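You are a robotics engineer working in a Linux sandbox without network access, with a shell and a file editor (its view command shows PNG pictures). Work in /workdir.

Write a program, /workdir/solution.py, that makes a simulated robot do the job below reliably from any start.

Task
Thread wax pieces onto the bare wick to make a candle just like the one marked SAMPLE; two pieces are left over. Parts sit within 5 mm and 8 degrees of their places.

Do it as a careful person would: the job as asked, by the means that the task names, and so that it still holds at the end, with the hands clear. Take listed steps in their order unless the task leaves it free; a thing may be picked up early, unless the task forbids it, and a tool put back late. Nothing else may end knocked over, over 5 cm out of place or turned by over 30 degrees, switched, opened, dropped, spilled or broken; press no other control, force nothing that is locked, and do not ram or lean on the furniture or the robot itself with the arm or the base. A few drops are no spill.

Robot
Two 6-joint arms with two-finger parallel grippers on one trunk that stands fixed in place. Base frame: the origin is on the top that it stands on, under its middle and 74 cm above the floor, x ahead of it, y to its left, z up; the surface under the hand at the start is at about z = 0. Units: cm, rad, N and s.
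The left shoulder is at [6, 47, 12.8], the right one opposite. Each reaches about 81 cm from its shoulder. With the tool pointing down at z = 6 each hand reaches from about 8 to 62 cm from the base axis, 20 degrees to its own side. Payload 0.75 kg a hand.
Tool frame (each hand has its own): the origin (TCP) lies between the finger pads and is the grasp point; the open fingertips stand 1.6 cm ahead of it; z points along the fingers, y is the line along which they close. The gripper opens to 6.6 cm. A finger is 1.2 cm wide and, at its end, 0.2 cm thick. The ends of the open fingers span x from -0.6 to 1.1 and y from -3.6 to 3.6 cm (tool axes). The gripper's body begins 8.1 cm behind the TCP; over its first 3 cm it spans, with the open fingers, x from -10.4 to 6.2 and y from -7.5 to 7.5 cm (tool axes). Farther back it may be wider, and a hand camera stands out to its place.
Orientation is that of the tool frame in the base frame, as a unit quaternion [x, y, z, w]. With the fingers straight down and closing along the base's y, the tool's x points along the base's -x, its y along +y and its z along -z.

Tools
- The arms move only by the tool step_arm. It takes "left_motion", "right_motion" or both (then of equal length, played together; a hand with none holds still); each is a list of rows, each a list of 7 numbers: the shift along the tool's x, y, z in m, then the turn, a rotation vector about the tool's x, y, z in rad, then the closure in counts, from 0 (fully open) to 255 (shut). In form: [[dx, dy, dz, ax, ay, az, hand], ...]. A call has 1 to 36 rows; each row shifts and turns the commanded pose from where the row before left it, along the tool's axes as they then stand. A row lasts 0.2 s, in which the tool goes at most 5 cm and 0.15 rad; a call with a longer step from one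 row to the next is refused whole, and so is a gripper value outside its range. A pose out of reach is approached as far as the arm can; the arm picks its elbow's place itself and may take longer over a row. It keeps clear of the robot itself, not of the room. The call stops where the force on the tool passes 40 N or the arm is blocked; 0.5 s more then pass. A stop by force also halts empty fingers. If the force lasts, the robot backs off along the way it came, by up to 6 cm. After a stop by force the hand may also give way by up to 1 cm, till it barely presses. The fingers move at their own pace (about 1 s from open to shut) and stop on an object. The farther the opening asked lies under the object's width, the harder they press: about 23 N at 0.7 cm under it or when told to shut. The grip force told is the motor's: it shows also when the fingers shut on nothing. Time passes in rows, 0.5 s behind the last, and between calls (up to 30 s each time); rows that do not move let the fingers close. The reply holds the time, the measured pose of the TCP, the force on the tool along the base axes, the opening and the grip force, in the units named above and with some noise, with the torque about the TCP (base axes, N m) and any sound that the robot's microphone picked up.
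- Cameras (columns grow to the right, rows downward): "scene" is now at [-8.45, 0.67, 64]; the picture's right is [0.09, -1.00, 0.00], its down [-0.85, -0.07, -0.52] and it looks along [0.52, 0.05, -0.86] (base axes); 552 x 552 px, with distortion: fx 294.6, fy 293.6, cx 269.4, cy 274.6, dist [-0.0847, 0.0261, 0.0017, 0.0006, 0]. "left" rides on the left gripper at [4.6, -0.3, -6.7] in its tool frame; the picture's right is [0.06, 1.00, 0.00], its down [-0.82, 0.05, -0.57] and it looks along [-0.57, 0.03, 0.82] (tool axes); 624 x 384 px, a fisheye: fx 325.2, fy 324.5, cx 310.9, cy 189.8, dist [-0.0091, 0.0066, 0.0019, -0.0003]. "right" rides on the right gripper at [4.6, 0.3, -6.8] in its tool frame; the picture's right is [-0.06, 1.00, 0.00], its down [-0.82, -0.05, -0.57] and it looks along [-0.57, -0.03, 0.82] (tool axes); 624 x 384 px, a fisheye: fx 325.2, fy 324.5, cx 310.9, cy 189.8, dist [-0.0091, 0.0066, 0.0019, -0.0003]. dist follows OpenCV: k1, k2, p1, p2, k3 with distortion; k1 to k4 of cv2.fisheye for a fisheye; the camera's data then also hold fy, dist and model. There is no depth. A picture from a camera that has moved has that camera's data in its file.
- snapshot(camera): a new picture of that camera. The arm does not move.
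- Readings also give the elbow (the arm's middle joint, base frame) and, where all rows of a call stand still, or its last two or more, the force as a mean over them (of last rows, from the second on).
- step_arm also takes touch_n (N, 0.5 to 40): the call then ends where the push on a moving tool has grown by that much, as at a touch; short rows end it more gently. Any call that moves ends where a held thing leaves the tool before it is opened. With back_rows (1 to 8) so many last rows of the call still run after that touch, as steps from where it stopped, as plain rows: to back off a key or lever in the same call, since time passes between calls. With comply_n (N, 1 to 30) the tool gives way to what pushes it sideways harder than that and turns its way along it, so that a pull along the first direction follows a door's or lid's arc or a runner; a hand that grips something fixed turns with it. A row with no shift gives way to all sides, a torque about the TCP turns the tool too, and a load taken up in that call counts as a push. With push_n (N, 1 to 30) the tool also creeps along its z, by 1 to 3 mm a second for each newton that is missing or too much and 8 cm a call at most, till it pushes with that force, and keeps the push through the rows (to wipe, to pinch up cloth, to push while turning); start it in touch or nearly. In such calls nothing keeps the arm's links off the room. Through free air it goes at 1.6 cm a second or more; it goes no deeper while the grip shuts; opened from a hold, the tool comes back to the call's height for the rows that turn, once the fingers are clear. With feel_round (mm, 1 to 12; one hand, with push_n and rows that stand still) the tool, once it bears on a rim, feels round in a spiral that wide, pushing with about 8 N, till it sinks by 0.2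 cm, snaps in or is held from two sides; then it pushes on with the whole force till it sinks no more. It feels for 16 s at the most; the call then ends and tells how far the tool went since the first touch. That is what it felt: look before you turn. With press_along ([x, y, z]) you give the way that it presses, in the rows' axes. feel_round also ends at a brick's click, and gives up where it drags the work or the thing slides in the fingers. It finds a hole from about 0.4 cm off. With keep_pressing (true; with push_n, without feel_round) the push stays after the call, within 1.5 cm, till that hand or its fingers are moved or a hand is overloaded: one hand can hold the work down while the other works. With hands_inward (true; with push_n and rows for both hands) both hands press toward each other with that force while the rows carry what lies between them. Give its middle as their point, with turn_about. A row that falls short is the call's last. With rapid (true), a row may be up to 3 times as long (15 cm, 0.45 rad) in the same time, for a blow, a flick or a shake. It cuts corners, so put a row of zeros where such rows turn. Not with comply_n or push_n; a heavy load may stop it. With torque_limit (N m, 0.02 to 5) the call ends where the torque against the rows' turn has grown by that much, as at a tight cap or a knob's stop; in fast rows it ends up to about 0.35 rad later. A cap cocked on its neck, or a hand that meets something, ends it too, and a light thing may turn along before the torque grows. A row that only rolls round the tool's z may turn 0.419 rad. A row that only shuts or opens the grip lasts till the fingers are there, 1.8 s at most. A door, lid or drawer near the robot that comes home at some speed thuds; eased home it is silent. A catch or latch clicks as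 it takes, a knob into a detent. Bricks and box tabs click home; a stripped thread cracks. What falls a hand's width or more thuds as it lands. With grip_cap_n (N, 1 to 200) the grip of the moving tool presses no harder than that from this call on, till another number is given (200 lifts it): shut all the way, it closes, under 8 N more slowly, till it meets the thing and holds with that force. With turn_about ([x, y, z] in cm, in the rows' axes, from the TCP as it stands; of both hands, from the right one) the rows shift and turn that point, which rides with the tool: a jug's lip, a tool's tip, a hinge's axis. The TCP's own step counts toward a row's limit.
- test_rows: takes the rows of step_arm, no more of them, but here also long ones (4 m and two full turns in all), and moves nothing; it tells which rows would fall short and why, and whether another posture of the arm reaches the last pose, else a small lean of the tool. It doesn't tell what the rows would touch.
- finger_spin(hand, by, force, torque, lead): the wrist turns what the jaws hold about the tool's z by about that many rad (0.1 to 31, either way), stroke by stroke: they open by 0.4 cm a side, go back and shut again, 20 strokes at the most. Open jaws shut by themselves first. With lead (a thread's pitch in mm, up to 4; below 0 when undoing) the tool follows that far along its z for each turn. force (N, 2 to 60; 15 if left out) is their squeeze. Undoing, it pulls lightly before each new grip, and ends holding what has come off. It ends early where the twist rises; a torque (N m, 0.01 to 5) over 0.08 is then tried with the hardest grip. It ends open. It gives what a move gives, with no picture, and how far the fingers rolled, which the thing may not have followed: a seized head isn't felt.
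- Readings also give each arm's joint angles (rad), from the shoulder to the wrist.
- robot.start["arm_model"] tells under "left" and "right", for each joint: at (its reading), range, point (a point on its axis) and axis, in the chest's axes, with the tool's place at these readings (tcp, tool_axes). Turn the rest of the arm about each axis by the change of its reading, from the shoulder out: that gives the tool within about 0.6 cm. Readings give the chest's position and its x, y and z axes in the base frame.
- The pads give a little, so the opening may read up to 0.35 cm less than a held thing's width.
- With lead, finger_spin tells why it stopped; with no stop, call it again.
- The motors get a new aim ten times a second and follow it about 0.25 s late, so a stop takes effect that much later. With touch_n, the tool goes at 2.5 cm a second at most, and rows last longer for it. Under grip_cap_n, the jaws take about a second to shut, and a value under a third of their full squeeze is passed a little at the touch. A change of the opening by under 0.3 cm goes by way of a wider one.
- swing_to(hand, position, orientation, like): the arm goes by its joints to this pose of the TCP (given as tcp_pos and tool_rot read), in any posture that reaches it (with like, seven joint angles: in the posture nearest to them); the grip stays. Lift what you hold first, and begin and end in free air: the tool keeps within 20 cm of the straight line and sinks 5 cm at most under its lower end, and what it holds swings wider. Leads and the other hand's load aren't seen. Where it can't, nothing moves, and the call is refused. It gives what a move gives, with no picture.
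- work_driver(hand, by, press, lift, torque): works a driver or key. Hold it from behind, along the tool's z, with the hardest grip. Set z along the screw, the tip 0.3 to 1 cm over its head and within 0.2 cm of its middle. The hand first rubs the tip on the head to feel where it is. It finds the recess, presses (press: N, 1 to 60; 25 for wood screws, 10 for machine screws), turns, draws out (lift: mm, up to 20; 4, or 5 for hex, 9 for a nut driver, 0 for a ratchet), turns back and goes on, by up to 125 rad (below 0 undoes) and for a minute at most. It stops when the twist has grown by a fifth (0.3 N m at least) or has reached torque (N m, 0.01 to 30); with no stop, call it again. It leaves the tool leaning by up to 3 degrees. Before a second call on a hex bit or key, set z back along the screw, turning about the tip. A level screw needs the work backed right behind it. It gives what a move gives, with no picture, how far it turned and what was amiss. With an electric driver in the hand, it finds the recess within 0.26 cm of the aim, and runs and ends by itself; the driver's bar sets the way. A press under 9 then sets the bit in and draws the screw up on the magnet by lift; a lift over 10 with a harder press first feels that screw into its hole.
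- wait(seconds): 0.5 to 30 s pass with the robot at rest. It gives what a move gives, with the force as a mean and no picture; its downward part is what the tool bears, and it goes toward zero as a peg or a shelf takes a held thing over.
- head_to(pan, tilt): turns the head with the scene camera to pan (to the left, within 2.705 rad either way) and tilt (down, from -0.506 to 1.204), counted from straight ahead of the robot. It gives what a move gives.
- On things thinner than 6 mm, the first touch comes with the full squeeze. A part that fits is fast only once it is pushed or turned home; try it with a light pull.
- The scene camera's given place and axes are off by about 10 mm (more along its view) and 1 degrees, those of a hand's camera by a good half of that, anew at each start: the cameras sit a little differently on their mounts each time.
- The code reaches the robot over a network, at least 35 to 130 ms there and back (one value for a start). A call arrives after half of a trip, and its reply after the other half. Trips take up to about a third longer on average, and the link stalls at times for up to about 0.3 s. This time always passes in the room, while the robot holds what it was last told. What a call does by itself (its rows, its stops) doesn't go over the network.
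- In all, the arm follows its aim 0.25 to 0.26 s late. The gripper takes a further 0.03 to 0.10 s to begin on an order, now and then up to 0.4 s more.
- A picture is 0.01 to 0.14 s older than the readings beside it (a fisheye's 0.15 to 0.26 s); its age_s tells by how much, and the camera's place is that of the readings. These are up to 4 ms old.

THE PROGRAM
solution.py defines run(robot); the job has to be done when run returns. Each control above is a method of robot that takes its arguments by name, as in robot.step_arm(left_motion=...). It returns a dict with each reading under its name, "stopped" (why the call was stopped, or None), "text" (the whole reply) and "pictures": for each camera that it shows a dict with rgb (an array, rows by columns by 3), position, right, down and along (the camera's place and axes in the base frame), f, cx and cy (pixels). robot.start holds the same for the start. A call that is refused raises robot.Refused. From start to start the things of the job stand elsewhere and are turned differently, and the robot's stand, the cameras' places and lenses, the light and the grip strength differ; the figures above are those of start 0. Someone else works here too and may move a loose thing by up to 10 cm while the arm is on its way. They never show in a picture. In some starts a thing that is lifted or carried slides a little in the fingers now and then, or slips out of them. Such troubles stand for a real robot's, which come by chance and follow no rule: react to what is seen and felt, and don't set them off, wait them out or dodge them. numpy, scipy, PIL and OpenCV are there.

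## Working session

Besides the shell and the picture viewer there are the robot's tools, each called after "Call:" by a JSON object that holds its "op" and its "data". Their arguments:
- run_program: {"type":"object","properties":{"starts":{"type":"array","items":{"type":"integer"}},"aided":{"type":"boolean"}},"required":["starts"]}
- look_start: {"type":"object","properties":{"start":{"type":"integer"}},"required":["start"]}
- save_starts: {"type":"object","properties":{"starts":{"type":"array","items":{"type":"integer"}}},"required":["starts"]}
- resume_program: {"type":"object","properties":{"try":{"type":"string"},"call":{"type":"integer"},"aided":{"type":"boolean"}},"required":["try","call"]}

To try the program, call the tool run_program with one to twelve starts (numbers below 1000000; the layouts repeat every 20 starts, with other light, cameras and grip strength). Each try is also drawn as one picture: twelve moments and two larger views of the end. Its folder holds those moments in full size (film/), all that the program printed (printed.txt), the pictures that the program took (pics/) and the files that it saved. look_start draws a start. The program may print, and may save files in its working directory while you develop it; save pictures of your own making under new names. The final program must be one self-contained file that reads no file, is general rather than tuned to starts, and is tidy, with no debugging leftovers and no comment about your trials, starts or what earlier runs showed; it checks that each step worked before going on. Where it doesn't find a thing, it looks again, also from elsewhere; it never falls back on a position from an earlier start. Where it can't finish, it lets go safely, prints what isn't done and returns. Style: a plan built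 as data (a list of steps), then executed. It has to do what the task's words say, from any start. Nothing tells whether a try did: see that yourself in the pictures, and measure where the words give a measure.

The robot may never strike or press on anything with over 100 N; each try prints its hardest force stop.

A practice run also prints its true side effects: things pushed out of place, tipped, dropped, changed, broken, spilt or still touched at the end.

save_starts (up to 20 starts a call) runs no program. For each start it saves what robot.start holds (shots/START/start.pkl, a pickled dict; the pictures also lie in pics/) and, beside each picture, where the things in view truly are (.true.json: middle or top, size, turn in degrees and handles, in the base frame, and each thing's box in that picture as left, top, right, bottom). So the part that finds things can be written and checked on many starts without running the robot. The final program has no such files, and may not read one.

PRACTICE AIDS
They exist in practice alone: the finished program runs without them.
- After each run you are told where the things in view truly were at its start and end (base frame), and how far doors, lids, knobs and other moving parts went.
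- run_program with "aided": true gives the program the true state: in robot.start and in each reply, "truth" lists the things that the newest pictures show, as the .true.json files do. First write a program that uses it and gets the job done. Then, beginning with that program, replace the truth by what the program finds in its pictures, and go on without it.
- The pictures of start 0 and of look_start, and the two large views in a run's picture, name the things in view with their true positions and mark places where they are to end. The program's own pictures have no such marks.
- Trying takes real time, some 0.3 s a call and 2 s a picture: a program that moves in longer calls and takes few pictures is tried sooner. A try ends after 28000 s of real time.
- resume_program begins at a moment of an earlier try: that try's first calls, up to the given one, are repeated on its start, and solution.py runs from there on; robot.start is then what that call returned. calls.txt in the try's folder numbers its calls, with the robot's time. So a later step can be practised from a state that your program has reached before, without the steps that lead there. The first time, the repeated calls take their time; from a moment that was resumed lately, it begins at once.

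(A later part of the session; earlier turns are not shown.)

```bash
cd /workdir; cat src/30_solids.py
```

```text
# ------------------------------------------------------------------ round things in pictures

@dataclass(frozen=True)
class Shape:
    """A convex round thing: its rings as (radius, height over its middle)."""
    name: str
    rings: tuple
    holed: bool = True
    half: tuple = None    # where only one half counts: the way to that half, in the camera's frame

    @property
    def radius(self):
        return max(r for r, _ in self.rings)

    @property
    def height(self):
        return 2 * max(z for _, z in self.rings)


def mirrored(*rings):
    return tuple((r, s * z) for r, z in rings for s in (1, -1))


DISC = Shape("disc", mirrored((2.7, 0.55), (2.5, 0.75)))
SMALL_DISC = Shape("small disc", mirrored((2.4, 0.55), (2.2, 0.75)))
BEAD = Shape("bead", mirrored((2.2, 0.52), (1.96, 0.92), (1.3, 1.1)))
CONE = Shape("cone", ((2.0, -1.1), (2.0, -0.12), (0.85, 1.1)))
DISH = Shape("dish", mirrored((5.5, 0.5), (5.4, 0.6)), holed=False)
HOLE_RADIUS, HOLE_SINK = 0.3, 0.1
WIDE_REACHES, FINE_REACHES = (10, 7, 5, 3, 2, 2), (4, 3, 2, 2)    # how many pixels a fit looks out, round by round


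@dataclass
class Sighting:
    """Where a round thing is in a camera's frame, and how well the picture bears that out."""
    centre: np.ndarray
    axis: np.ndarray
    support: float = 0.0
    fill: float = 0.0
    hole: float = 1.0

    @property
    def score(self):
        return self.support * self.fill * (0.8 + 0.2 * self.hole)


def outline(shape, centre, axis, count=96):
    """Points of a thing that lie on its outline as the camera sees it, evenly spaced."""
    angles = np.linspace(0, 2 * np.pi, 72, endpoint=False)
    frame = frame_along(axis)
    circle = np.column_stack([np.cos(angles), np.sin(angles)]) @ frame[:, :2].T
    if shape.half is not None:
        circle -= np.outer(np.minimum(circle @ shape.half, 0), shape.half)
    points = np.vstack([centre + r * circle + z * axis for r, z in shape.rings])
    seen = points @ frame_along(unit(centre))
    flat = seen[:, :2] / np.maximum(seen[:, 2:], 0.5)
    hull = cv2.convexHull((1000 * flat).astype(np.float32), returnPoints=False).ravel()
    hull = np.r_[hull, hull[0]]
    way = np.r_[0, np.cumsum(np.linalg.norm(np.diff(flat[hull], axis=0), axis=1))]
    at = np.linspace(0, way[-1], count, endpoint=False)
    return np.column_stack([np.interp(at, way, points[hull, k]) for k in range(3)])


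def outward(pixels):
    along = unit(np.roll(pixels, -1, axis=0) - np.roll(pixels, 1, axis=0))
    normals = np.column_stack([along[:, 1], -along[:, 0]])
    return normals * np.sign(np.sum(normals * (pixels - pixels.mean(axis=0))))


def find_edges(picture, like, pixels, normals, reach):
    """Along each normal, the offset at which the thing's colour ends, and how plain that is."""
    steps = np.arange(-reach - 3, reach + 3.1, 0.5)
    at = pixels[:, None] + steps[:, None] * normals[:, None]
    colour, member = picture.sample(picture.root, at), picture.sample(like, at)
    slope = ndimage.gaussian_filter1d(colour, 1.6, axis=1, order=1) * 2
    shade = unit(ndimage.gaussian_filter1d(colour, 1.6, axis=1))
    brightening = np.sum(slope * shade, axis=2)
    strength = np.sqrt(0.25 * brightening ** 2 + 2 * np.maximum(np.sum(slope ** 2, axis=2) - brightening ** 2, 0))
    member = ndimage.uniform_filter1d(member, 5, axis=1)
    inside, outside = member[:, :-12], member[:, 12:]
    middle = strength[:, 6:-6]
    peak = (middle >= strength[:, 5:-7]) & (middle > strength[:, 7:-5])
    merit = peak * np.tanh(middle / 0.5) * (0.15 + 0.85 * inside) * (1 - 0.75 * outside)
    best = np.argmax(merit * np.exp(-0.5 * (steps[6:-6] / reach) ** 2), axis=1)
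    rows = np.arange(len(best))
    before, here, after = (strength[rows, best + 6 + k] for k in (-1, 0, 1))
    fine = np.clip(0.5 * (before - after) / np.minimum(before - 2 * here + after, -1e-6), -0.5, 0.5)
    return steps[best + 6] + 0.5 * fine, merit[rows, best] * picture.shows(pixels, 2)


def silhouette(picture, shape, sighting):
    mask = np.zeros(picture.light.shape, np.uint8)
    pixels = picture.pixel(outline(shape, sighting.centre, sighting.axis, 48))
    return cv2.fillPoly(mask, [np.round(pixels * 8).astype(np.int32)], 1, shift=3).astype(bool)


def hole_of(shape, centre, axis):
    """The mouth of the hole on the side that faces the camera."""
    return centre - np.sign(axis @ centre) * axis * (shape.height / 2 - HOLE_SINK)


def find_hole(picture, shape, centre, axis, within):
    """The darkest hole-like spot within so many cm of where the hole should be, and its contrast."""
    mouth = hole_of(shape, centre, axis)
    middle = picture.pixel(mouth)
    spokes = picture.pixel(mouth + HOLE_RADIUS * frame_along(axis)[:, :2].T) - middle
    spread = spokes.T @ spokes + 0.8 * np.eye(2)
    reach = within * picture.focal[0] / np.linalg.norm(mouth)
    half = int(2.4 * np.sqrt(np.linalg.eigvalsh(spread)[-1])) + 1
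    size = half + int(reach) + 2
    grid = np.stack(np.meshgrid(*2 * [np.arange(-size, size + 1)]), axis=-1)
    patch = np.log(picture.sample(picture.rgb, grid + middle).mean(axis=2) + 12)
    offsets = grid[size - half:size + half + 1, size - half:size + half + 1]
    radii = np.sqrt(np.sum(offsets @ np.linalg.inv(spread) * offsets, axis=2))
    core, ring = soft((0.8 - radii) / 0.3), soft((radii - 1.5) / 0.2) * soft((2.2 - radii) / 0.2)
    sectors = [ring * (offsets @ way > 0) for way in ((1, 1), (1, -1), (-1, 1), (-1, -1))]
    inner, *outer = (cv2.filter2D(patch, -1, k / k.sum()) for k in [core] + sectors)
    contrast = np.where(np.linalg.norm(grid, axis=2) <= reach + 1, np.min(outer, axis=0) - inner, 0)
    plain = np.maximum(contrast - 0.7 * contrast.max(), 0)
    labels = ndimage.label(plain > 0)[0]
    plain *= labels == labels.ravel()[np.argmax(plain)]
    if plain.sum() == 0:
        return middle, 0.0
    return middle + np.tensordot(plain, grid, 2) / plain.sum(), float(contrast.max())


def fit_outline(picture, like, shape, guess, axis_doubt, depth_doubt=3.0, reaches=FINE_REACHES, hole_weight=8):
    """Shifts and tips a guess until the thing's outline and its hole lie where the picture has them."""
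    centre, axis = guess.centre.copy(), guess.axis.copy()
    for reach in reaches:
        points = outline(shape, centre, axis)
        normals = outward(picture.pixel(points))
        if shape.half is not None:
            uncut = (points - centre) @ shape.half > 0.2
            points, normals = points[uncut], normals[uncut]
        offsets, merit = find_edges(picture, like, picture.pixel(points), normals, reach)
        rim = len(points)
        if shape.holed:
            mouth = hole_of(shape, centre, axis)
            spot, contrast = find_hole(picture, shape, centre, axis, 0.11 * reach)
            points, normals = np.vstack([points, mouth, mouth]), np.vstack([normals, np.eye(2)])
            offsets = np.r_[offsets, spot - picture.pixel(mouth)]
            plain = soft((contrast - 0.25) / 0.15) * soft((abs(unit(mouth) @ axis) - 0.18) / 0.04)
            merit = np.r_[merit, 2 * [hole_weight * plain]]
        pixels = picture.pixel(points)
        tips = frame_along(axis)[:, :2].T
        motions = [np.tile(e, (len(points), 1)) for e in np.eye(3)] + [np.cross(t, points - centre) for t in tips]
        slopes = np.column_stack([np.sum((picture.pixel(points + 1e-3 * m) - pixels) * normals, axis=1) / 1e-3
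                                  for m in motions])
        prior = np.diag([0.3, 0.3, 0.3] + 2 * [1 / axis_doubt])
        prior[:3, :3] += np.outer(unit(centre), unit(centre)) * (1 / depth_doubt - 0.3)
        pull = np.r_[0, 0, 0, tips @ np.cross(axis, guess.axis) / axis_doubt]
        lenient = np.r_[np.ones(rim), np.full(len(points) - rim, 3.0)]
        change = np.zeros(5)
        for spread in np.maximum(0.6, reach * np.array([0.6, 0.4, 0.25, 0.2])):
            weight = np.sqrt(merit) / (1 + ((offsets - slopes @ change) / (spread * lenient)) ** 2) * 0.6 / spread
            change = np.linalg.lstsq(np.vstack([slopes * weight[:, None], prior]),
                                     np.r_[offsets * weight, pull], rcond=None)[0]
        centre, axis = centre + change[:3], turn(change[3:] @ tips) @ axis
        if centre[2] < 3:
            return Sighting(guess.centre, guess.axis)
    left = np.abs(offsets - slopes @ change)
    found = Sighting(centre, axis, float(np.mean((left < 1.0)[:rim] & (merit > 0.08)[:rim])))
    if shape.holed:
        found.hole = float(plain * soft((2.5 - np.hypot(*left[rim:])) / 1.0))
    inside = silhouette(picture, shape, found)
    found.fill = float(like[inside].mean()) if inside.any() else 0.0
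    return found


def likely_places(picture, like, shape, guess, within, count=3):
    """Guesses shifted to where a patch of the colour has the thing's outline; within is in cm."""
    pixels = picture.pixel(outline(shape, guess.centre, guess.axis, 48))
    middle = pixels.mean(axis=0)
    half = int(1.3 * np.abs(pixels - middle).max()) + 3
    masks = [cv2.fillPoly(np.zeros((2 * half + 1,) * 2, np.float32),
                          [np.round((pixels - middle) * grow + half).astype(np.int32)], 1) for grow in (0.92, 1.08, 1.3)]
    ring = masks[2] - masks[1]
    kernel = masks[0] / masks[0].sum() - 0.6 * ring / max(ring.sum(), 1)
    match = cv2.filter2D(like.astype(np.float32), -1, kernel, borderType=cv2.BORDER_CONSTANT)
    rows, columns = np.indices(match.shape)
    distance = np.linalg.norm(guess.centre)
    away = np.hypot(columns - middle[0], rows - middle[1]) * distance / picture.focal[0] / within
    match = np.where(away < 1, match - 0.1 * away ** 2, -1)
    places = []
    for _ in range(count):
        row, column = np.unravel_index(np.argmax(match), match.shape)
        if match[row, column] < 0.12:
            break
        swing = turn_between(picture.ray(middle), picture.ray(np.array([column, row], float)))
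        places.append(Sighting(swing @ guess.centre, guess.axis))
        match[np.hypot(columns - column, rows - row) < 0.7 * half] = -1
    return places


def tipped(axis, degrees, count):
    """Axes that lean by so much from the given one, all the way round."""
    frame = frame_along(axis)
    return [turn(np.radians(degrees) * (frame @ [np.cos(a), np.sin(a), 0])) @ axis
            for a in np.linspace(0, 2 * np.pi, count, endpoint=False)]


def sight(picture, like, shape, guess, within, axis_doubt, other_axes=(), depth_doubt=3.0):
    """The best fit of a thing of that likeness and shape near a guess; its score is 0 where there is none."""
    def merit(fit):
        return fit.score * (1 - 0.4 * np.linalg.norm(np.cross(fit.axis, guess.axis)))

    def fit_from(start, reaches=WIDE_REACHES, **options):
        return fit_outline(picture, like, shape, start, axis_doubt, depth_doubt, reaches, **options)

    if guess.centre[2] < 3:
        return Sighting(guess.centre, guess.axis)
    best = fit_from(guess, FINE_REACHES)
    for axis in (guess.axis, *other_axes):
        for place in likely_places(picture, like, shape, Sighting(guess.centre, axis), within):
            fit = fit_from(place)
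            best = max(best, fit, fit_from(fit) if fit.score > 0.15 else fit, key=merit)
        if best.score > 0.8:
            return best
    for farther in (1, 0.94, 1.06, 1) if best.score > 0.1 else ():
        best = max(best, fit_from(Sighting(best.centre * farther, best.axis), hole_weight=0), key=merit)
    return best


# The open finger's outline near its end as the hand's camera sees it (tool frame, the +y finger).
FINGER_EDGE = np.array([(1.4, 4.38, -0.8), (0.9, 3.4, 1.6), (0.9, 3.3, 1.6), (-0.1, 3.3, 1.6), (-0.63, 3.3, -1.5)])


def fit_mount(picture, rot, pos):
    """Corrects the camera's axes and place in the tool frame by where the open fingers show."""
    dark = soft((0.55 * np.percentile(picture.light[:200], 65) - picture.light) / 12).astype(np.float32)
    edges = [FINGER_EDGE * [1, side, 1] for side in (1, -1)]

    def seen(points, change):
        return picture.pixel((points - pos - change[:3]) @ rot @ turn(change[3:]))

    def solve(points, normals, targets, weight, change):
        slopes = np.column_stack([np.sum((seen(points, change + 1e-4 * e) - seen(points, change)) * normals, axis=1)
                                  for e in np.eye(6)]) / 1e-4
        misses = np.sum((targets - seen(points, change)) * normals, axis=1)
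        prior = np.diag([2, 2, 2, 150, 150, 150])
        return change + np.linalg.lstsq(np.vstack([slopes * weight[:, None], prior]),
                                        np.r_[misses * weight, -prior @ change], rcond=None)[0]

    change, corners = np.zeros(6), []
    rows, columns = np.indices(dark.shape)
    for edge in edges:
        corner = seen(edge[2], change)
        wedge = cv2.fillPoly(np.zeros((101, 101), np.uint8), [np.round(seen(edge, change) - corner + 50).astype(np.int32)], 1)
        band = (cv2.dilate(wedge, np.ones((17, 17))) - wedge).astype(np.float32)
        match = cv2.filter2D(dark, -1, wedge / np.float32(wedge.sum()) - band / band.sum())
        match[np.hypot(columns - corner[0], rows - corner[1]) > 70] = -1
        corners += 2 * [np.unravel_index(np.argmax(match), match.shape)[::-1]]
    for _ in range(3):
        change = solve(np.repeat([edge[2] for edge in edges], 2, axis=0), np.tile(np.eye(2), (2, 1)),
                       np.array(corners), np.ones(4), change)
    pieces = [(edge[k], edge[k + 1], edge[[0, 4]].mean(axis=0)) for edge in edges for k in (0, 2, 3)]
    points = np.vstack([np.linspace(a, b, 14)[1:-1] for a, b, _ in pieces])
    for reach in (9, 6, 4, 2, 2):
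        pixels, normals = seen(points, change), []
        for a, b, inside in (seen(np.array(piece), change) for piece in pieces):
            normal = unit(b - a)[::-1] * [1, -1]
            normals += 12 * [normal * np.sign(normal @ (a - inside))]
        offsets, merit = find_edges(picture, dark, pixels, np.array(normals), reach)
        weight = np.sqrt(merit) / (1 + (2 * offsets / reach) ** 2) * 0.4
        change = solve(points, np.array(normals), pixels + offsets[:, None] * normals, weight, change)
    return rot @ turn(change[3:]), pos + change[:3], float(np.mean((np.abs(offsets) < 1) & (merit > 0.1)))
```

```bash
cd /workdir; cat src/35_candle.py
```

```text
# ------------------------------------------------------------------ the candle's parts

@dataclass(frozen=True)
class Piece:
    colour: str
    shape: Shape

    def __str__(self):
        return f"{self.colour} {self.shape.name}"


PIECES = [Piece(colour, shape) for shape, colours in (
    (DISC, "blue pink green white"), (SMALL_DISC, "orange"), (BEAD, "white yellow purple green"), (CONE, "red"))
    for colour in colours.split()]
WAX_COLOURS = sorted({piece.colour for piece in PIECES})
DISH_LEVEL = 1.25    # the middle of a dish's plate over the table
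WICK_TOP = 17.0      # the wick's tip over that middle
BOARD_HEIGHT = 0.9
MOVED_AT_MOST = 12.0


def height_of(layers):
    """How far the top of a stack is over the middle of its dish."""
    return DISH.height / 2 + sum(piece.shape.height for piece in layers)


def ridges(picture, foot, axis, heights, offsets, hidden):
    """On a grid along and across an axis, how much a strand as thick as the wick stands out there."""
    side = unit(np.cross(axis, foot))
    step = offsets[1] - offsets[0]
    core, flank = int(round(0.12 / step)), int(round(0.28 / step))
    wide = offsets[0] + step * np.arange(-flank, len(offsets) + flank)
    pixels = picture.pixel(foot + heights[:, None, None] * axis + wide[:, None] * side)
    strip = ndimage.gaussian_filter1d(picture.sample(picture.root, pixels), 1.2, axis=0)
    shade = unit(strip.mean(axis=1, keepdims=True))
    strip = strip - 0.6 * shade * np.sum(strip * shade, axis=2, keepdims=True)
    left, way = strip[:, :len(offsets)], strip[:, 2 * flank:] - strip[:, :len(offsets)]
    size = np.sum(way ** 2, axis=2) + 1e-3
    response = 0
    for k in range(flank - core, flank + core + 1):
        rest = strip[:, k:k + len(offsets)] - left
        part = np.clip(np.sum(rest * way, axis=2) / size, 0, 1)
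        response = response + np.tanh(np.linalg.norm(rest - part[..., None] * way, axis=2) / 0.35) / (2 * core + 1)
    shown = picture.shows(pixels) & (picture.sample(hidden, pixels) == 0)
    return response * shown[:, :len(offsets)] * shown[:, 2 * flank:], side


def find_wick(picture, foot, axis, low, high, within, hidden, slant=0.08):
    """The wick between two heights over a guessed foot, in the camera's frame.

    Gives the normal of the plane through camera and wick, and how plainly the wick stands out."""
    heights, offsets = np.arange(low, high, 0.1), np.arange(-within, within, 0.03)
    response, side = ridges(picture, foot, axis, heights, offsets, hidden.astype(np.float32))
    shown = (response > 0).mean(axis=1) > 0.9
    if shown.sum() < 5:
        return side, 0.0
    heights, response = heights[shown], response[shown]
    middle, rows = heights.mean(), np.arange(len(heights))[:, None]
    slopes = np.linspace(-slant, slant, 41)
    sums = np.array([ndimage.map_coordinates(
        response, np.broadcast_arrays(rows, np.arange(len(offsets)) + slope * (heights[:, None] - middle) / 0.03),
        order=1).mean(axis=0) for slope in slopes])
    merit = sums - 0.02 * (slopes[:, None] / slant) ** 2 - 0.05 * (offsets / within) ** 2
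    best_slope, best = np.unravel_index(np.argmax(merit), merit.shape)
    near = np.abs(offsets - offsets[best]) < 0.2
    weight = np.maximum(sums[best_slope] - 0.6 * sums[best_slope, best], 0) * near + 1e-9 * near
    point = foot + middle * axis + side * (weight @ offsets / weight.sum())
    normal = unit(np.cross(axis + slopes[best_slope] * side, point))
    return normal, float(sums[best_slope, best] - np.median(sums[best_slope]))


def wick_axis(picture, foot, axis, low):
    """The way from a dish's middle to its wick's tip, and how plainly the wick stands out.

    The tip is where the strand no longer stands out or no longer has the colour that it has lower down."""
    nothing = np.zeros(picture.light.shape, np.float32)
    normal, plain = find_wick(picture, foot, axis, low, WICK_TOP - 0.8, 1.6, nothing)
    start, axis = foot - normal * (normal @ foot), unit(axis - normal * (normal @ axis))
    heights, offsets = np.arange(max(low, WICK_TOP - 6), WICK_TOP + 2.3, 0.04), np.arange(-0.06, 0.07, 0.03)
    response, side = ridges(picture, start, axis, heights, offsets, nothing)
    strip = picture.sample(picture.root, picture.pixel(start + heights[:, None, None] * axis + 1.5 * offsets[:, None] * side))
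    colour = np.median(strip[heights < max(low + 1, WICK_TOP - 2.5)], axis=0)
    change = ndimage.gaussian_filter1d(strip, 1.0, axis=0) - colour
    change -= 0.6 * unit(colour) * np.sum(change * unit(colour), axis=2, keepdims=True)
    unlike = np.tanh(np.sqrt(np.sum(change ** 2, axis=2).mean(axis=1)) / 2)
    total = np.cumsum((response.max(axis=1) - 0.4 - 0.7 * unlike) * (heights > WICK_TOP - 4))
    ray = unit(start + (heights[np.argmax(total - np.minimum.accumulate(total))] - 0.1) * axis)
    tip = ray * (ray @ foot - np.sqrt(max(WICK_TOP ** 2 - np.sum(np.cross(ray, foot) ** 2), 0)))
    return unit(tip - foot), plain


def stack_line(picture, foot, axis):
    """The foot and axis near a guess along which the most bands of wax colours are centred."""
    side = unit(np.cross(axis, foot))
    heights, offsets = np.arange(0, WICK_TOP, 0.2), np.arange(-7, 7.01, 0.1)
    pixels = picture.pixel(foot + heights[:, None, None] * axis + offsets[:, None] * side)
    across = np.abs(np.arange(-3.4, 3.41, 0.1))
    kernel = (across < 2.3) / np.sum(across < 2.3) - (across > 2.4) / np.sum(across > 2.4)
    bands = np.array([cv2.filter2D(picture.sample(picture.likeness(colour), pixels), -1, np.tile(kernel / 5, (5, 1)))
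                      for colour in WAX_COLOURS if colour != "white"])
    rows, columns = np.arange(len(heights))[:, None], np.flatnonzero(np.abs(offsets) < 3.5)
    slopes = np.linspace(-0.08, 0.08, 17)
    merit = np.array([bands[:, rows, columns + np.round(slope * heights[:, None] / 0.1).astype(int)].max(axis=1).sum(axis=0)
                      for slope in slopes]) - 20 * slopes[:, None] ** 2
    slope, column = np.unravel_index(np.argmax(ndimage.gaussian_filter(merit, 1)), merit.shape)
    return foot + offsets[columns[column]] * side, unit(axis + slopes[slope] * side)


def band_profile(picture, piece, foot, axis, heights):
    """For a piece standing at each height: how much its front has its colour, and how well its borders fit."""
    side = unit(np.cross(axis, foot))
    front = np.cross(axis, side)
    shape, like = piece.shape, picture.likeness(piece.colour)
    levels = [z + shape.height / 2 for r, z in shape.rings if r == shape.radius]
    levels, arc, flanks = np.linspace(min(levels), max(levels), 5), np.linspace(-60, 60, 9), [-90, 90]

    def mean_at(radius, degrees, rises):
        angles = np.radians(degrees)
        ring = radius * (np.outer(np.cos(angles), front) + np.outer(np.sin(angles), side))
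        points = foot + (heights[:, None] + rises)[..., None, None] * axis + ring
        return picture.sample(like, picture.pixel(points)).mean(axis=(1, 2))

    wide = mean_at(shape.radius - 0.25, flanks, levels) - mean_at(shape.radius + 0.25, flanks, levels)
    below = mean_at(shape.radius, arc, levels[0] - np.array([0.3, 0.5]))
    return mean_at(shape.radius, arc, levels), np.maximum(wide, 0) / 2 + (1 - below) / 2


def read_stack(picture, foot, axis):
    """The pieces on a dish from the bottom up, and how well the worst of them shows."""
    foot, axis = stack_line(picture, foot, axis)
    step = 0.1
    heights = np.arange(-3, WICK_TOP + 3, step)
    best = (0.0, [], 0.0)
    for farther in np.arange(-3, 3.1, 0.75):
        place = foot + farther * unit(foot - axis * (foot @ axis))
        profiles = {piece: band_profile(picture, piece, place, axis, heights) for piece in PIECES}
        stacks = {level: (-0.01 * (height - height_of([])) ** 2, [], 1.0) for level, height in enumerate(heights[:70])}
        for level in range(len(heights)):
            if level not in stacks:
                continue
            total, layers, worst = stacks[level]
            for piece in (piece for piece in PIECES if piece not in layers):
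                front, borders = (profile[level] for profile in profiles[piece])
                gain = front * (borders if piece.colour == "white" else 0.5 + borders) - 0.5
                for slip in (-1, 0, 1):
                    top = level + int(round(piece.shape.height / step)) + slip
                    stack = (total + gain - 0.08 * abs(slip), layers + [piece], min(worst, front))
                    if stack[0] > stacks.get(top, (-np.inf,))[0]:
                        stacks[top] = stack
        best = max(best, *stacks.values(), key=lambda stack: stack[0])
    return best[1], float(best[2])


# ------------------------------------------------------------------ the table in the scene camera

TABLE = np.mgrid[-14:62:0.4, -52:52:0.4]


def places_on_table(picture, like, shape, count):
    """Where on the table, best first, a patch of that likeness has the thing's size."""
    height = shape.height / 2 + BOARD_HEIGHT / 2
    grid = np.stack([*TABLE, np.full(TABLE.shape[1:], height)], axis=-1)
    local = picture.to_camera(grid)
    pixels = picture.pixel(local)
    shown = picture.shows(pixels) & (local[..., 2] > 0.5 * np.linalg.norm(local, axis=-1))
    radii = 0.4 * np.hypot(*np.mgrid[-20:21, -20:21])
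    core, ring = radii < shape.radius - 0.1, np.abs(radii - shape.radius - 1.1) < 0.6
    match = cv2.filter2D(picture.sample(like, pixels) * shown, -1, core / core.sum() - 0.8 * ring / ring.sum())
    places = []
    for _ in range(count):
        best = np.unravel_index(np.argmax(match), match.shape)
        if match[best] < 0.25:
            break
        places.append(grid[best])
        match[np.linalg.norm(grid - grid[best], axis=-1) < 1.5 * shape.radius] = 0
    return places


def covered_by(picture, foot, radius, height):
    """The pixels that an upright cylinder covers."""
    middle = Sighting(picture.to_camera(foot + height / 2 * UP), UP @ picture.rot)
    if middle.centre[2] < 0.3 * np.linalg.norm(middle.centre):
        return np.zeros(picture.light.shape, bool)
    return silhouette(picture, Shape("cylinder", mirrored((radius, height / 2))), middle)


def fit_on_table(picture, like, shape, place, axis_doubt):
    """The middle of a thing near a place on the table, and how well its outline and size fit there."""
    fit = fit_outline(picture, like, shape, Sighting(picture.to_camera(place), UP @ picture.rot), axis_doubt)
    centre = picture.on_level(picture.pixel(fit.centre), place[2])
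    size = np.log(np.linalg.norm(picture.to_camera(centre)) / np.linalg.norm(fit.centre))
    return centre, fit.score * np.exp(-0.5 * (size / 0.15) ** 2)


def lit(picture):
    return soft((picture.light - 0.65 * np.percentile(picture.light, 70)) / 15)


def find_dishes(picture, layers, old_sample, old_dish):
    """The middles of the sample's dish and of the one with these layers on it; None for one that is not seen."""
    white = picture.likeness("white") * lit(picture)
    stacked = np.maximum(white, picture.likeness(*(colour for colour in WAX_COLOURS if colour != "white")))
    dishes = []
    for place in places_on_table(picture, np.maximum(white, picture.likeness("blue")), DISH, 6):
        centre, score = fit_on_table(picture, stacked if layers else white, DISH, np.r_[place[:2], DISH_LEVEL], 0.02)
        column = covered_by(picture, centre + UP, 2.0, 14)
        shares = [picture.likeness(colour)[column].sum() / (column.sum() + 1) for colour in WAX_COLOURS if colour != "white"]
        dishes.append((centre, score, np.minimum(shares, 0.04).sum() / 0.04))

    def near(dish, old):
        return old is None or np.linalg.norm(dish[0] - old) < MOVED_AT_MOST

    sample = max((dish for dish in dishes if dish[2] > 3.5 and near(dish, old_sample)), key=lambda dish: dish[2], default=[None])
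    dish = max((dish for dish in dishes if dish is not sample and dish[1] > 0.3 and near(dish, old_dish)),
               key=lambda dish: dish[1], default=[None])
    return sample[0], dish[0]


def find_pieces(picture, pieces, hidden):
    """The middles of these loose pieces, leaving out those that are not seen; hidden has a mask for each colour."""
    found = {}
    for colour in WAX_COLOURS:
        alike = [piece for piece in pieces if piece.colour == colour]
        if not alike:
            continue
        like = picture.likeness(colour) * ~hidden[colour] * (lit(picture) if colour == "white" else 1)
        places = places_on_table(picture, like, alike[0].shape, 4 + len(alike))
        fits = [[fit_on_table(picture, like, piece.shape, place, 0.15) for place in places] + 2 * [(None, 0.12)]
                for piece in alike]
        choice = max(permutations(range(len(places) + 2), len(alike)),
                     key=lambda choice: np.prod([fit[k][1] for fit, k in zip(fits, choice)]))
        found.update({piece: fit[k][0] for piece, fit, k in zip(alike, fits, choice) if k < len(places)})
    return found
```

```bash
cd /workdir; cat src/40_arm.py
```

```text
# ------------------------------------------------------------------ the arms

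JOINTS = [0, 1, 3, 4, 5, 6]
# The hand as spheres (x, y, z, radius) in the tool frame, fingers first.
FINGER_SPHERES = [(x, s * y, z, r) for s in (1, -1) for x, y, z, r in (
    (0.4, 3.5, 1.0, 0.6), (0.2, 3.8, -0.5, 1.0), (0.1, 4.2, -2.3, 1.6),
    (1.5, 4.4, -4.8, 1.5), (-1.5, 4.4, -4.8, 1.5), (0.0, 4.4, -6.8, 2.2))]
HAND_SPHERES = np.array(FINGER_SPHERES + [(0.3, y, -9.3, 2.7) for y in (-5.5, -2.7, 0, 2.7, 5.5)] + [
    (5.3, 0, -8.2, 1.3), (-2.6, 0, -8.6, 0.9), (-8.5, 0, -12, 3.2), (-5, 0, -12, 2), (0, 0, -12.5, 3.6), (0, 0, -16.5, 3.8)])
LINK_RADIUS = 4.2
OPEN_WIDTH = 6.6
FRICTION = np.array([0.008, 0.012, 0.009, 0.005, 0.005, 0.009])    # how far each joint trails its command
SAG = np.array([0.003, -0.019, -0.010, 0.0, 0.002, 0.0])           # and what the arm's weight asks for on top
MOST_LAG = 0.018    # beyond that, something is in the way and is not to be pressed on
RUN_UP = 1.5


class Trouble(Exception):
    """A step did not work; the message says what was seen."""


class Arm:
    """One arm: its kinematics, its last command and its last readings."""

    def __init__(self, robot, side):
        self.robot, self.side = robot, side
        model = robot.start["arm_model"][side]
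        chest = np.array(robot.start["chest position"], float)
        axes = orthonormal(robot.start["chest axes"])
        self.at = np.array(model["at"])[JOINTS]
        self.limits = np.array(model["range"])[JOINTS]
        self.points = np.array(model["point"])[JOINTS] @ axes.T + chest
        self.axes = unit(np.array(model["axis"])[JOINTS] @ axes.T)
        self.tcp_at = axes @ model["tcp"] + chest
        self.rot_at = axes @ orthonormal(model["tool_axes"])
        self.shoulder = self.points[1]
        self.grip = 0
        self.lag = self.way = None
        self.creep = np.zeros(3)    # from where the joints read at the end of a move to where the hand then settles
        self.read(robot.start)
        self.aim_at_reading()

    def read(self, reply):
        self.pos = np.array(reply[self.side + "_tcp_pos"], float)
        self.rot = Rotation.from_quat(reply[self.side + "_tool_rot"]).as_matrix()
        self.q = np.array(reply[self.side + "_joint angles"], float)[JOINTS]
        self.width = reply[self.side + "_width"]

    def aim_at_reading(self):
        """Takes the readings for the commanded pose, which is near enough until it is pinned down again."""
        self.aim_pos, self.aim_rot, self.aim_q = self.pos.copy(), self.rot.copy(), self.q.copy()
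        self.adrift = True

    def pin_down(self):
        """Commands the present aim outright, since rows only count from the command before."""
        self.read(self.robot.swing_to(hand=self.side, position=self.aim_pos.tolist(),
                                      orientation=Rotation.from_matrix(self.aim_rot).as_quat().tolist(),
                                      like=np.insert(self.aim_q, 2, 0).tolist()))
        self.adrift = False
        note("  pinned", self.side, self.pos - self.aim_pos, ((self.q - self.aim_q) * 1000).round())  # DEV

    def forward(self, q):
        """The TCP, the tool's axes, and each joint's point and axis at these angles."""
        rot, shift, points, axes = np.eye(3), np.zeros(3), [], []
        for point, axis, angle in zip(self.points, self.axes, q - self.at):
            point, axis = rot @ point + shift, rot @ axis
            step = turn(axis * angle)
            rot, shift = step @ rot, step @ (shift - point) + point
            points.append(point)
            axes.append(axis)
        return rot @ self.tcp_at + shift, rot @ self.rot_at, np.array(points), np.array(axes)

    def heading_to(self, point):
        return float(np.arctan2(point[1] - self.shoulder[1], point[0] - self.shoulder[0]))

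    def solve(self, pos, rot, seed=None):
        """Joint angles for a pose, or None where the arm does not reach it."""
        if seed is None:
            sign = self.axes[0][2]
            waist = self.at[0] + sign * (self.heading_to(pos) - self.heading_to(self.points[4]))
            seed = np.array([waist, 0.1, 1.7, 0.0, 1.2, 0.0])
            _, level, _, axes = self.forward(seed)
            wanted = turn_between(rot[:, 2], level[:, 2]) @ rot[:, 0]
            seed[5] = np.arctan2(np.cross(level[:, 0], wanted) @ axes[5], level[:, 0] @ wanted)
        q = np.array(seed, float)
        for _ in range(40):
            tcp, now, points, axes = self.forward(q)
            error = np.r_[pos - tcp, rotvec_of(rot @ now.T)]
            if np.abs(error).max() < 1e-5:
                q[5] = (q[5] + np.pi) % (2 * np.pi) - np.pi
                inside = (q > self.limits[:, 0] + 0.04) & (q < self.limits[:, 1] - 0.04)
                return q if inside.all() and q[4] > 0.15 and q[2] > 0.3 else None
            step = np.linalg.lstsq(np.vstack([np.cross(axes, tcp - points).T, axes.T]), error, rcond=None)[0]
            q += step * min(1.0, 0.4 / np.abs(step).max())
        return None

    def spheres(self, q):
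        """The hand, the forearm and the upper arm as spheres in the base frame."""
        tcp, rot, points, _ = self.forward(q)
        links = np.vstack([np.linspace(points[4], points[2], 8), np.linspace(points[2], points[1], 7)[1:5]])
        return np.vstack([np.column_stack([HAND_SPHERES[:, :3] @ rot.T + tcp, HAND_SPHERES[:, 3]]),
                          np.column_stack([links, np.full(len(links), LINK_RADIUS)])])

    def joint_line(self, q0, q1, step=3.6):
        """Joint angles from q0 to q1, each within one row of the one before."""
        poses = [self.forward(q)[:2] for q in np.linspace(q0, q1, 7)]
        rows = max(max(np.linalg.norm(b[0] - a[0]) / step, np.linalg.norm(rotvec_of(b[1] @ a[1].T)) / 0.12)
                   for a, b in zip(poses, poses[1:]))
        return list(np.linspace(q0, q1, int(np.ceil(6 * rows)) + 2)[1:])

    def straight(self, q0, pos, rot, step):
        """Joint angles that take the TCP from q0 straight to a pose, or None."""
        start, start_rot = self.forward(q0)[:2]
        swing = rotvec_of(rot @ start_rot.T)
        count = int(np.ceil(max(np.linalg.norm(pos - start) / step, np.linalg.norm(swing) / 0.1, 1e-3)))
        path = [q0]
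        for part in np.linspace(0, 1, count + 1)[1:]:
            q = self.solve(start + part * (pos - start), turn(part * swing) @ start_rot, path[-1])
            if q is None or np.abs(q - path[-1]).max() > 0.6:
                return None
            path.append(q)
        return path[1:]

    def rows(self, path):
        pos, rot, rows = self.aim_pos, self.aim_rot, []
        for q in path:
            next_pos, next_rot = self.forward(q)[:2]
            rows.append([float(v) for v in (*rot.T @ (next_pos - pos) / 100, *rotvec_of(rot.T @ next_rot), self.grip)])
            pos, rot = next_pos, next_rot
        return rows

    def would_reach(self, path):
        return "fall short" not in self.robot.test_rows(**{self.side + "_motion": self.rows(path)})["text"]

    def send(self, path, **options):
        """One call through these joint angles; gives why it fell short, or None."""
        reply = self.robot.step_arm(**{self.side + "_motion": self.rows(path)}, **options)
        self.read(reply)
        self.aim_q = path[-1]
        self.aim_pos, self.aim_rot = self.forward(self.aim_q)[:2]
        reason = reply["stopped"] or ("out of reach" if "out of reach" in reply["text"] else None)
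        if reason:
            self.aim_at_reading()
        elif np.linalg.norm(self.pos - self.aim_pos) > 3.5 or np.abs(self.q - self.aim_q).max() > 0.15:
            return "held back"
        return reason

    def follow(self, path, **options):
        """Moves through these joint angles and comes to rest at the last."""
        path = list(path) + [path[-1]]
        for first in range(0, len(path), 36):
            reason = self.send(path[first:first + 36], **options)
            if reason:
                raise Trouble(f"the {self.side} arm fell short ({reason})")

    def go_straight(self, pos, rot, step=2.0, **options):
        path = self.straight(self.aim_q, pos, rot, step)
        if path is None:
            raise Trouble(f"the {self.side} arm does not reach that far")
        self.follow(path, **options)

    def slide(self, shift, step=2.0, **options):
        """Shifts the commanded pose, so that the hand keeps its lag."""
        self.go_straight(self.aim_pos + shift, self.aim_rot, step, **options)

    def come_down_to(self, pos, rot, within, tries=4):
        """Brings the readings to a pose, each joint arriving the way it will go on downward.

        Friction then holds every joint back by the same amount each time, so that the lag can be allowed for."""
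        pos = pos - self.creep
        goal = self.solve(pos, rot, self.aim_q)
        above, below = (self.solve(pos + way * RUN_UP * UP, rot, goal) for way in (1, -1))
        if goal is None or above is None or below is None:
            raise Trouble(f"the {self.side} arm does not reach that far")
        if self.lag is None:
            self.way = np.where(below - goal < 0.002, -1, 1)
            self.lag = self.way * FRICTION + SAG
        back = -self.way * np.maximum(np.abs(above - goal), 2.8 * FRICTION)
        for attempt in range(tries):
            aim = goal + self.lag
            self.follow(self.joint_line(self.aim_q, aim + back, 2.5) + [aim + part * back for part in (1, 0.6, 0.3, 0.1, 0)])
            miss = np.linalg.norm(self.forward(self.q)[0] - pos)
            usual = self.way * FRICTION + SAG
            self.lag = np.clip(self.lag + (0.7 if miss < 0.25 else 1) * (goal - self.q), usual - MOST_LAG, usual + MOST_LAG)
            note("  come down", attempt, self.forward(self.q)[0] - pos, "lag", (self.lag * 1000).round(), self.way)  # DEV
            if miss < within:
                break

    def stand(self):
        self.send([self.aim_q])

    def set_width(self, width):
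        self.grip = int(round(255 * (1 - width / OPEN_WIDTH)))
        self.stand()

    def holds(self, shape, within=0.6):
        return abs(self.width + 0.15 - 2 * shape.radius) < within


class Hand(Arm):
    """An arm with the camera that rides on it."""

    def __init__(self, robot, side):
        super().__init__(robot, side)
        self.first_picture = picture = Picture(robot.start["pictures"][side])
        self.given_mount = self.rot_at.T @ picture.rot, self.rot_at.T @ (picture.pos - self.tcp_at)
        self.mount = fit_mount(picture, *self.given_mount)
        self.up = UP          # how the true upright looks to this hand at the wick
        self.uprights = []    # and how it looked from each heading so far
        self.tip_error = np.zeros(3)    # how far from its place the wick's tip is by this hand's readings
        self.tip_doubt = 1.7

    def look(self):
        """A new picture, placed by the mount as the fingers show it; notes the tool's pose at that time."""
        picture = Picture(self.robot.snapshot(camera=self.side)["pictures"][self.side], self.first_picture.cast)
        if self.grip == 0 and self.width > OPEN_WIDTH - 0.1 and self.mount[2] < 0.9:
            self.mount = max(self.mount, fit_mount(picture, *self.given_mount), key=lambda mount: mount[2])
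        self.rot = picture.rot @ self.given_mount[0].T
        self.pos = picture.pos - self.rot @ self.given_mount[1]
        self.creep = np.clip(self.pos - self.forward(self.q)[0], -0.3, 0.3)
        picture.rot, picture.pos = self.rot @ self.mount[0], self.pos + self.rot @ self.mount[1]
        return picture

    def to_tool(self, sighting):
        """The middle and the axis, in the tool frame, of a thing that this camera saw."""
        return self.mount[0] @ sighting.centre + self.mount[1], self.mount[0] @ sighting.axis

    def from_tool(self, centre, axis):
        return Sighting((centre - self.mount[1]) @ self.mount[0], axis @ self.mount[0])

    def view_under(self, shape, centre, axis):
        """The depths under a piece, held so in the tool frame, at which this camera sees a wick."""
        held, picture, depths = self.from_tool(centre, axis), self.first_picture, np.arange(0.1, 10, 0.1)
        pixels = picture.pixel(held.centre - np.outer(shape.height / 2 + depths, held.axis))
        rim = picture.pixel(outline(shape, held.centre, held.axis, 24))[:, 1].min()
        return depths[picture.shows(pixels) & (pixels[:, 1] < rim)]


def gaps(spheres, cylinders):
    """For each sphere, how far it is from the nearest upright cylinder (x, y, radius, top)."""
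    cylinders = np.asarray(cylinders, float)
    aside = np.linalg.norm(spheres[:, None, :2] - cylinders[:, :2], axis=2) - cylinders[:, 2]
    above = spheres[:, None, 2] - cylinders[:, 3]
    outside = np.hypot(np.maximum(aside, 0), np.maximum(above, 0))
    return (outside + np.minimum(np.maximum(aside, above), 0)).min(axis=1) - spheres[:, 3]


def gap_between(a, b):
    return float((np.linalg.norm(a[:, None, :3] - b[:, :3], axis=2) - a[:, None, 3] - b[:, 3]).min())
```

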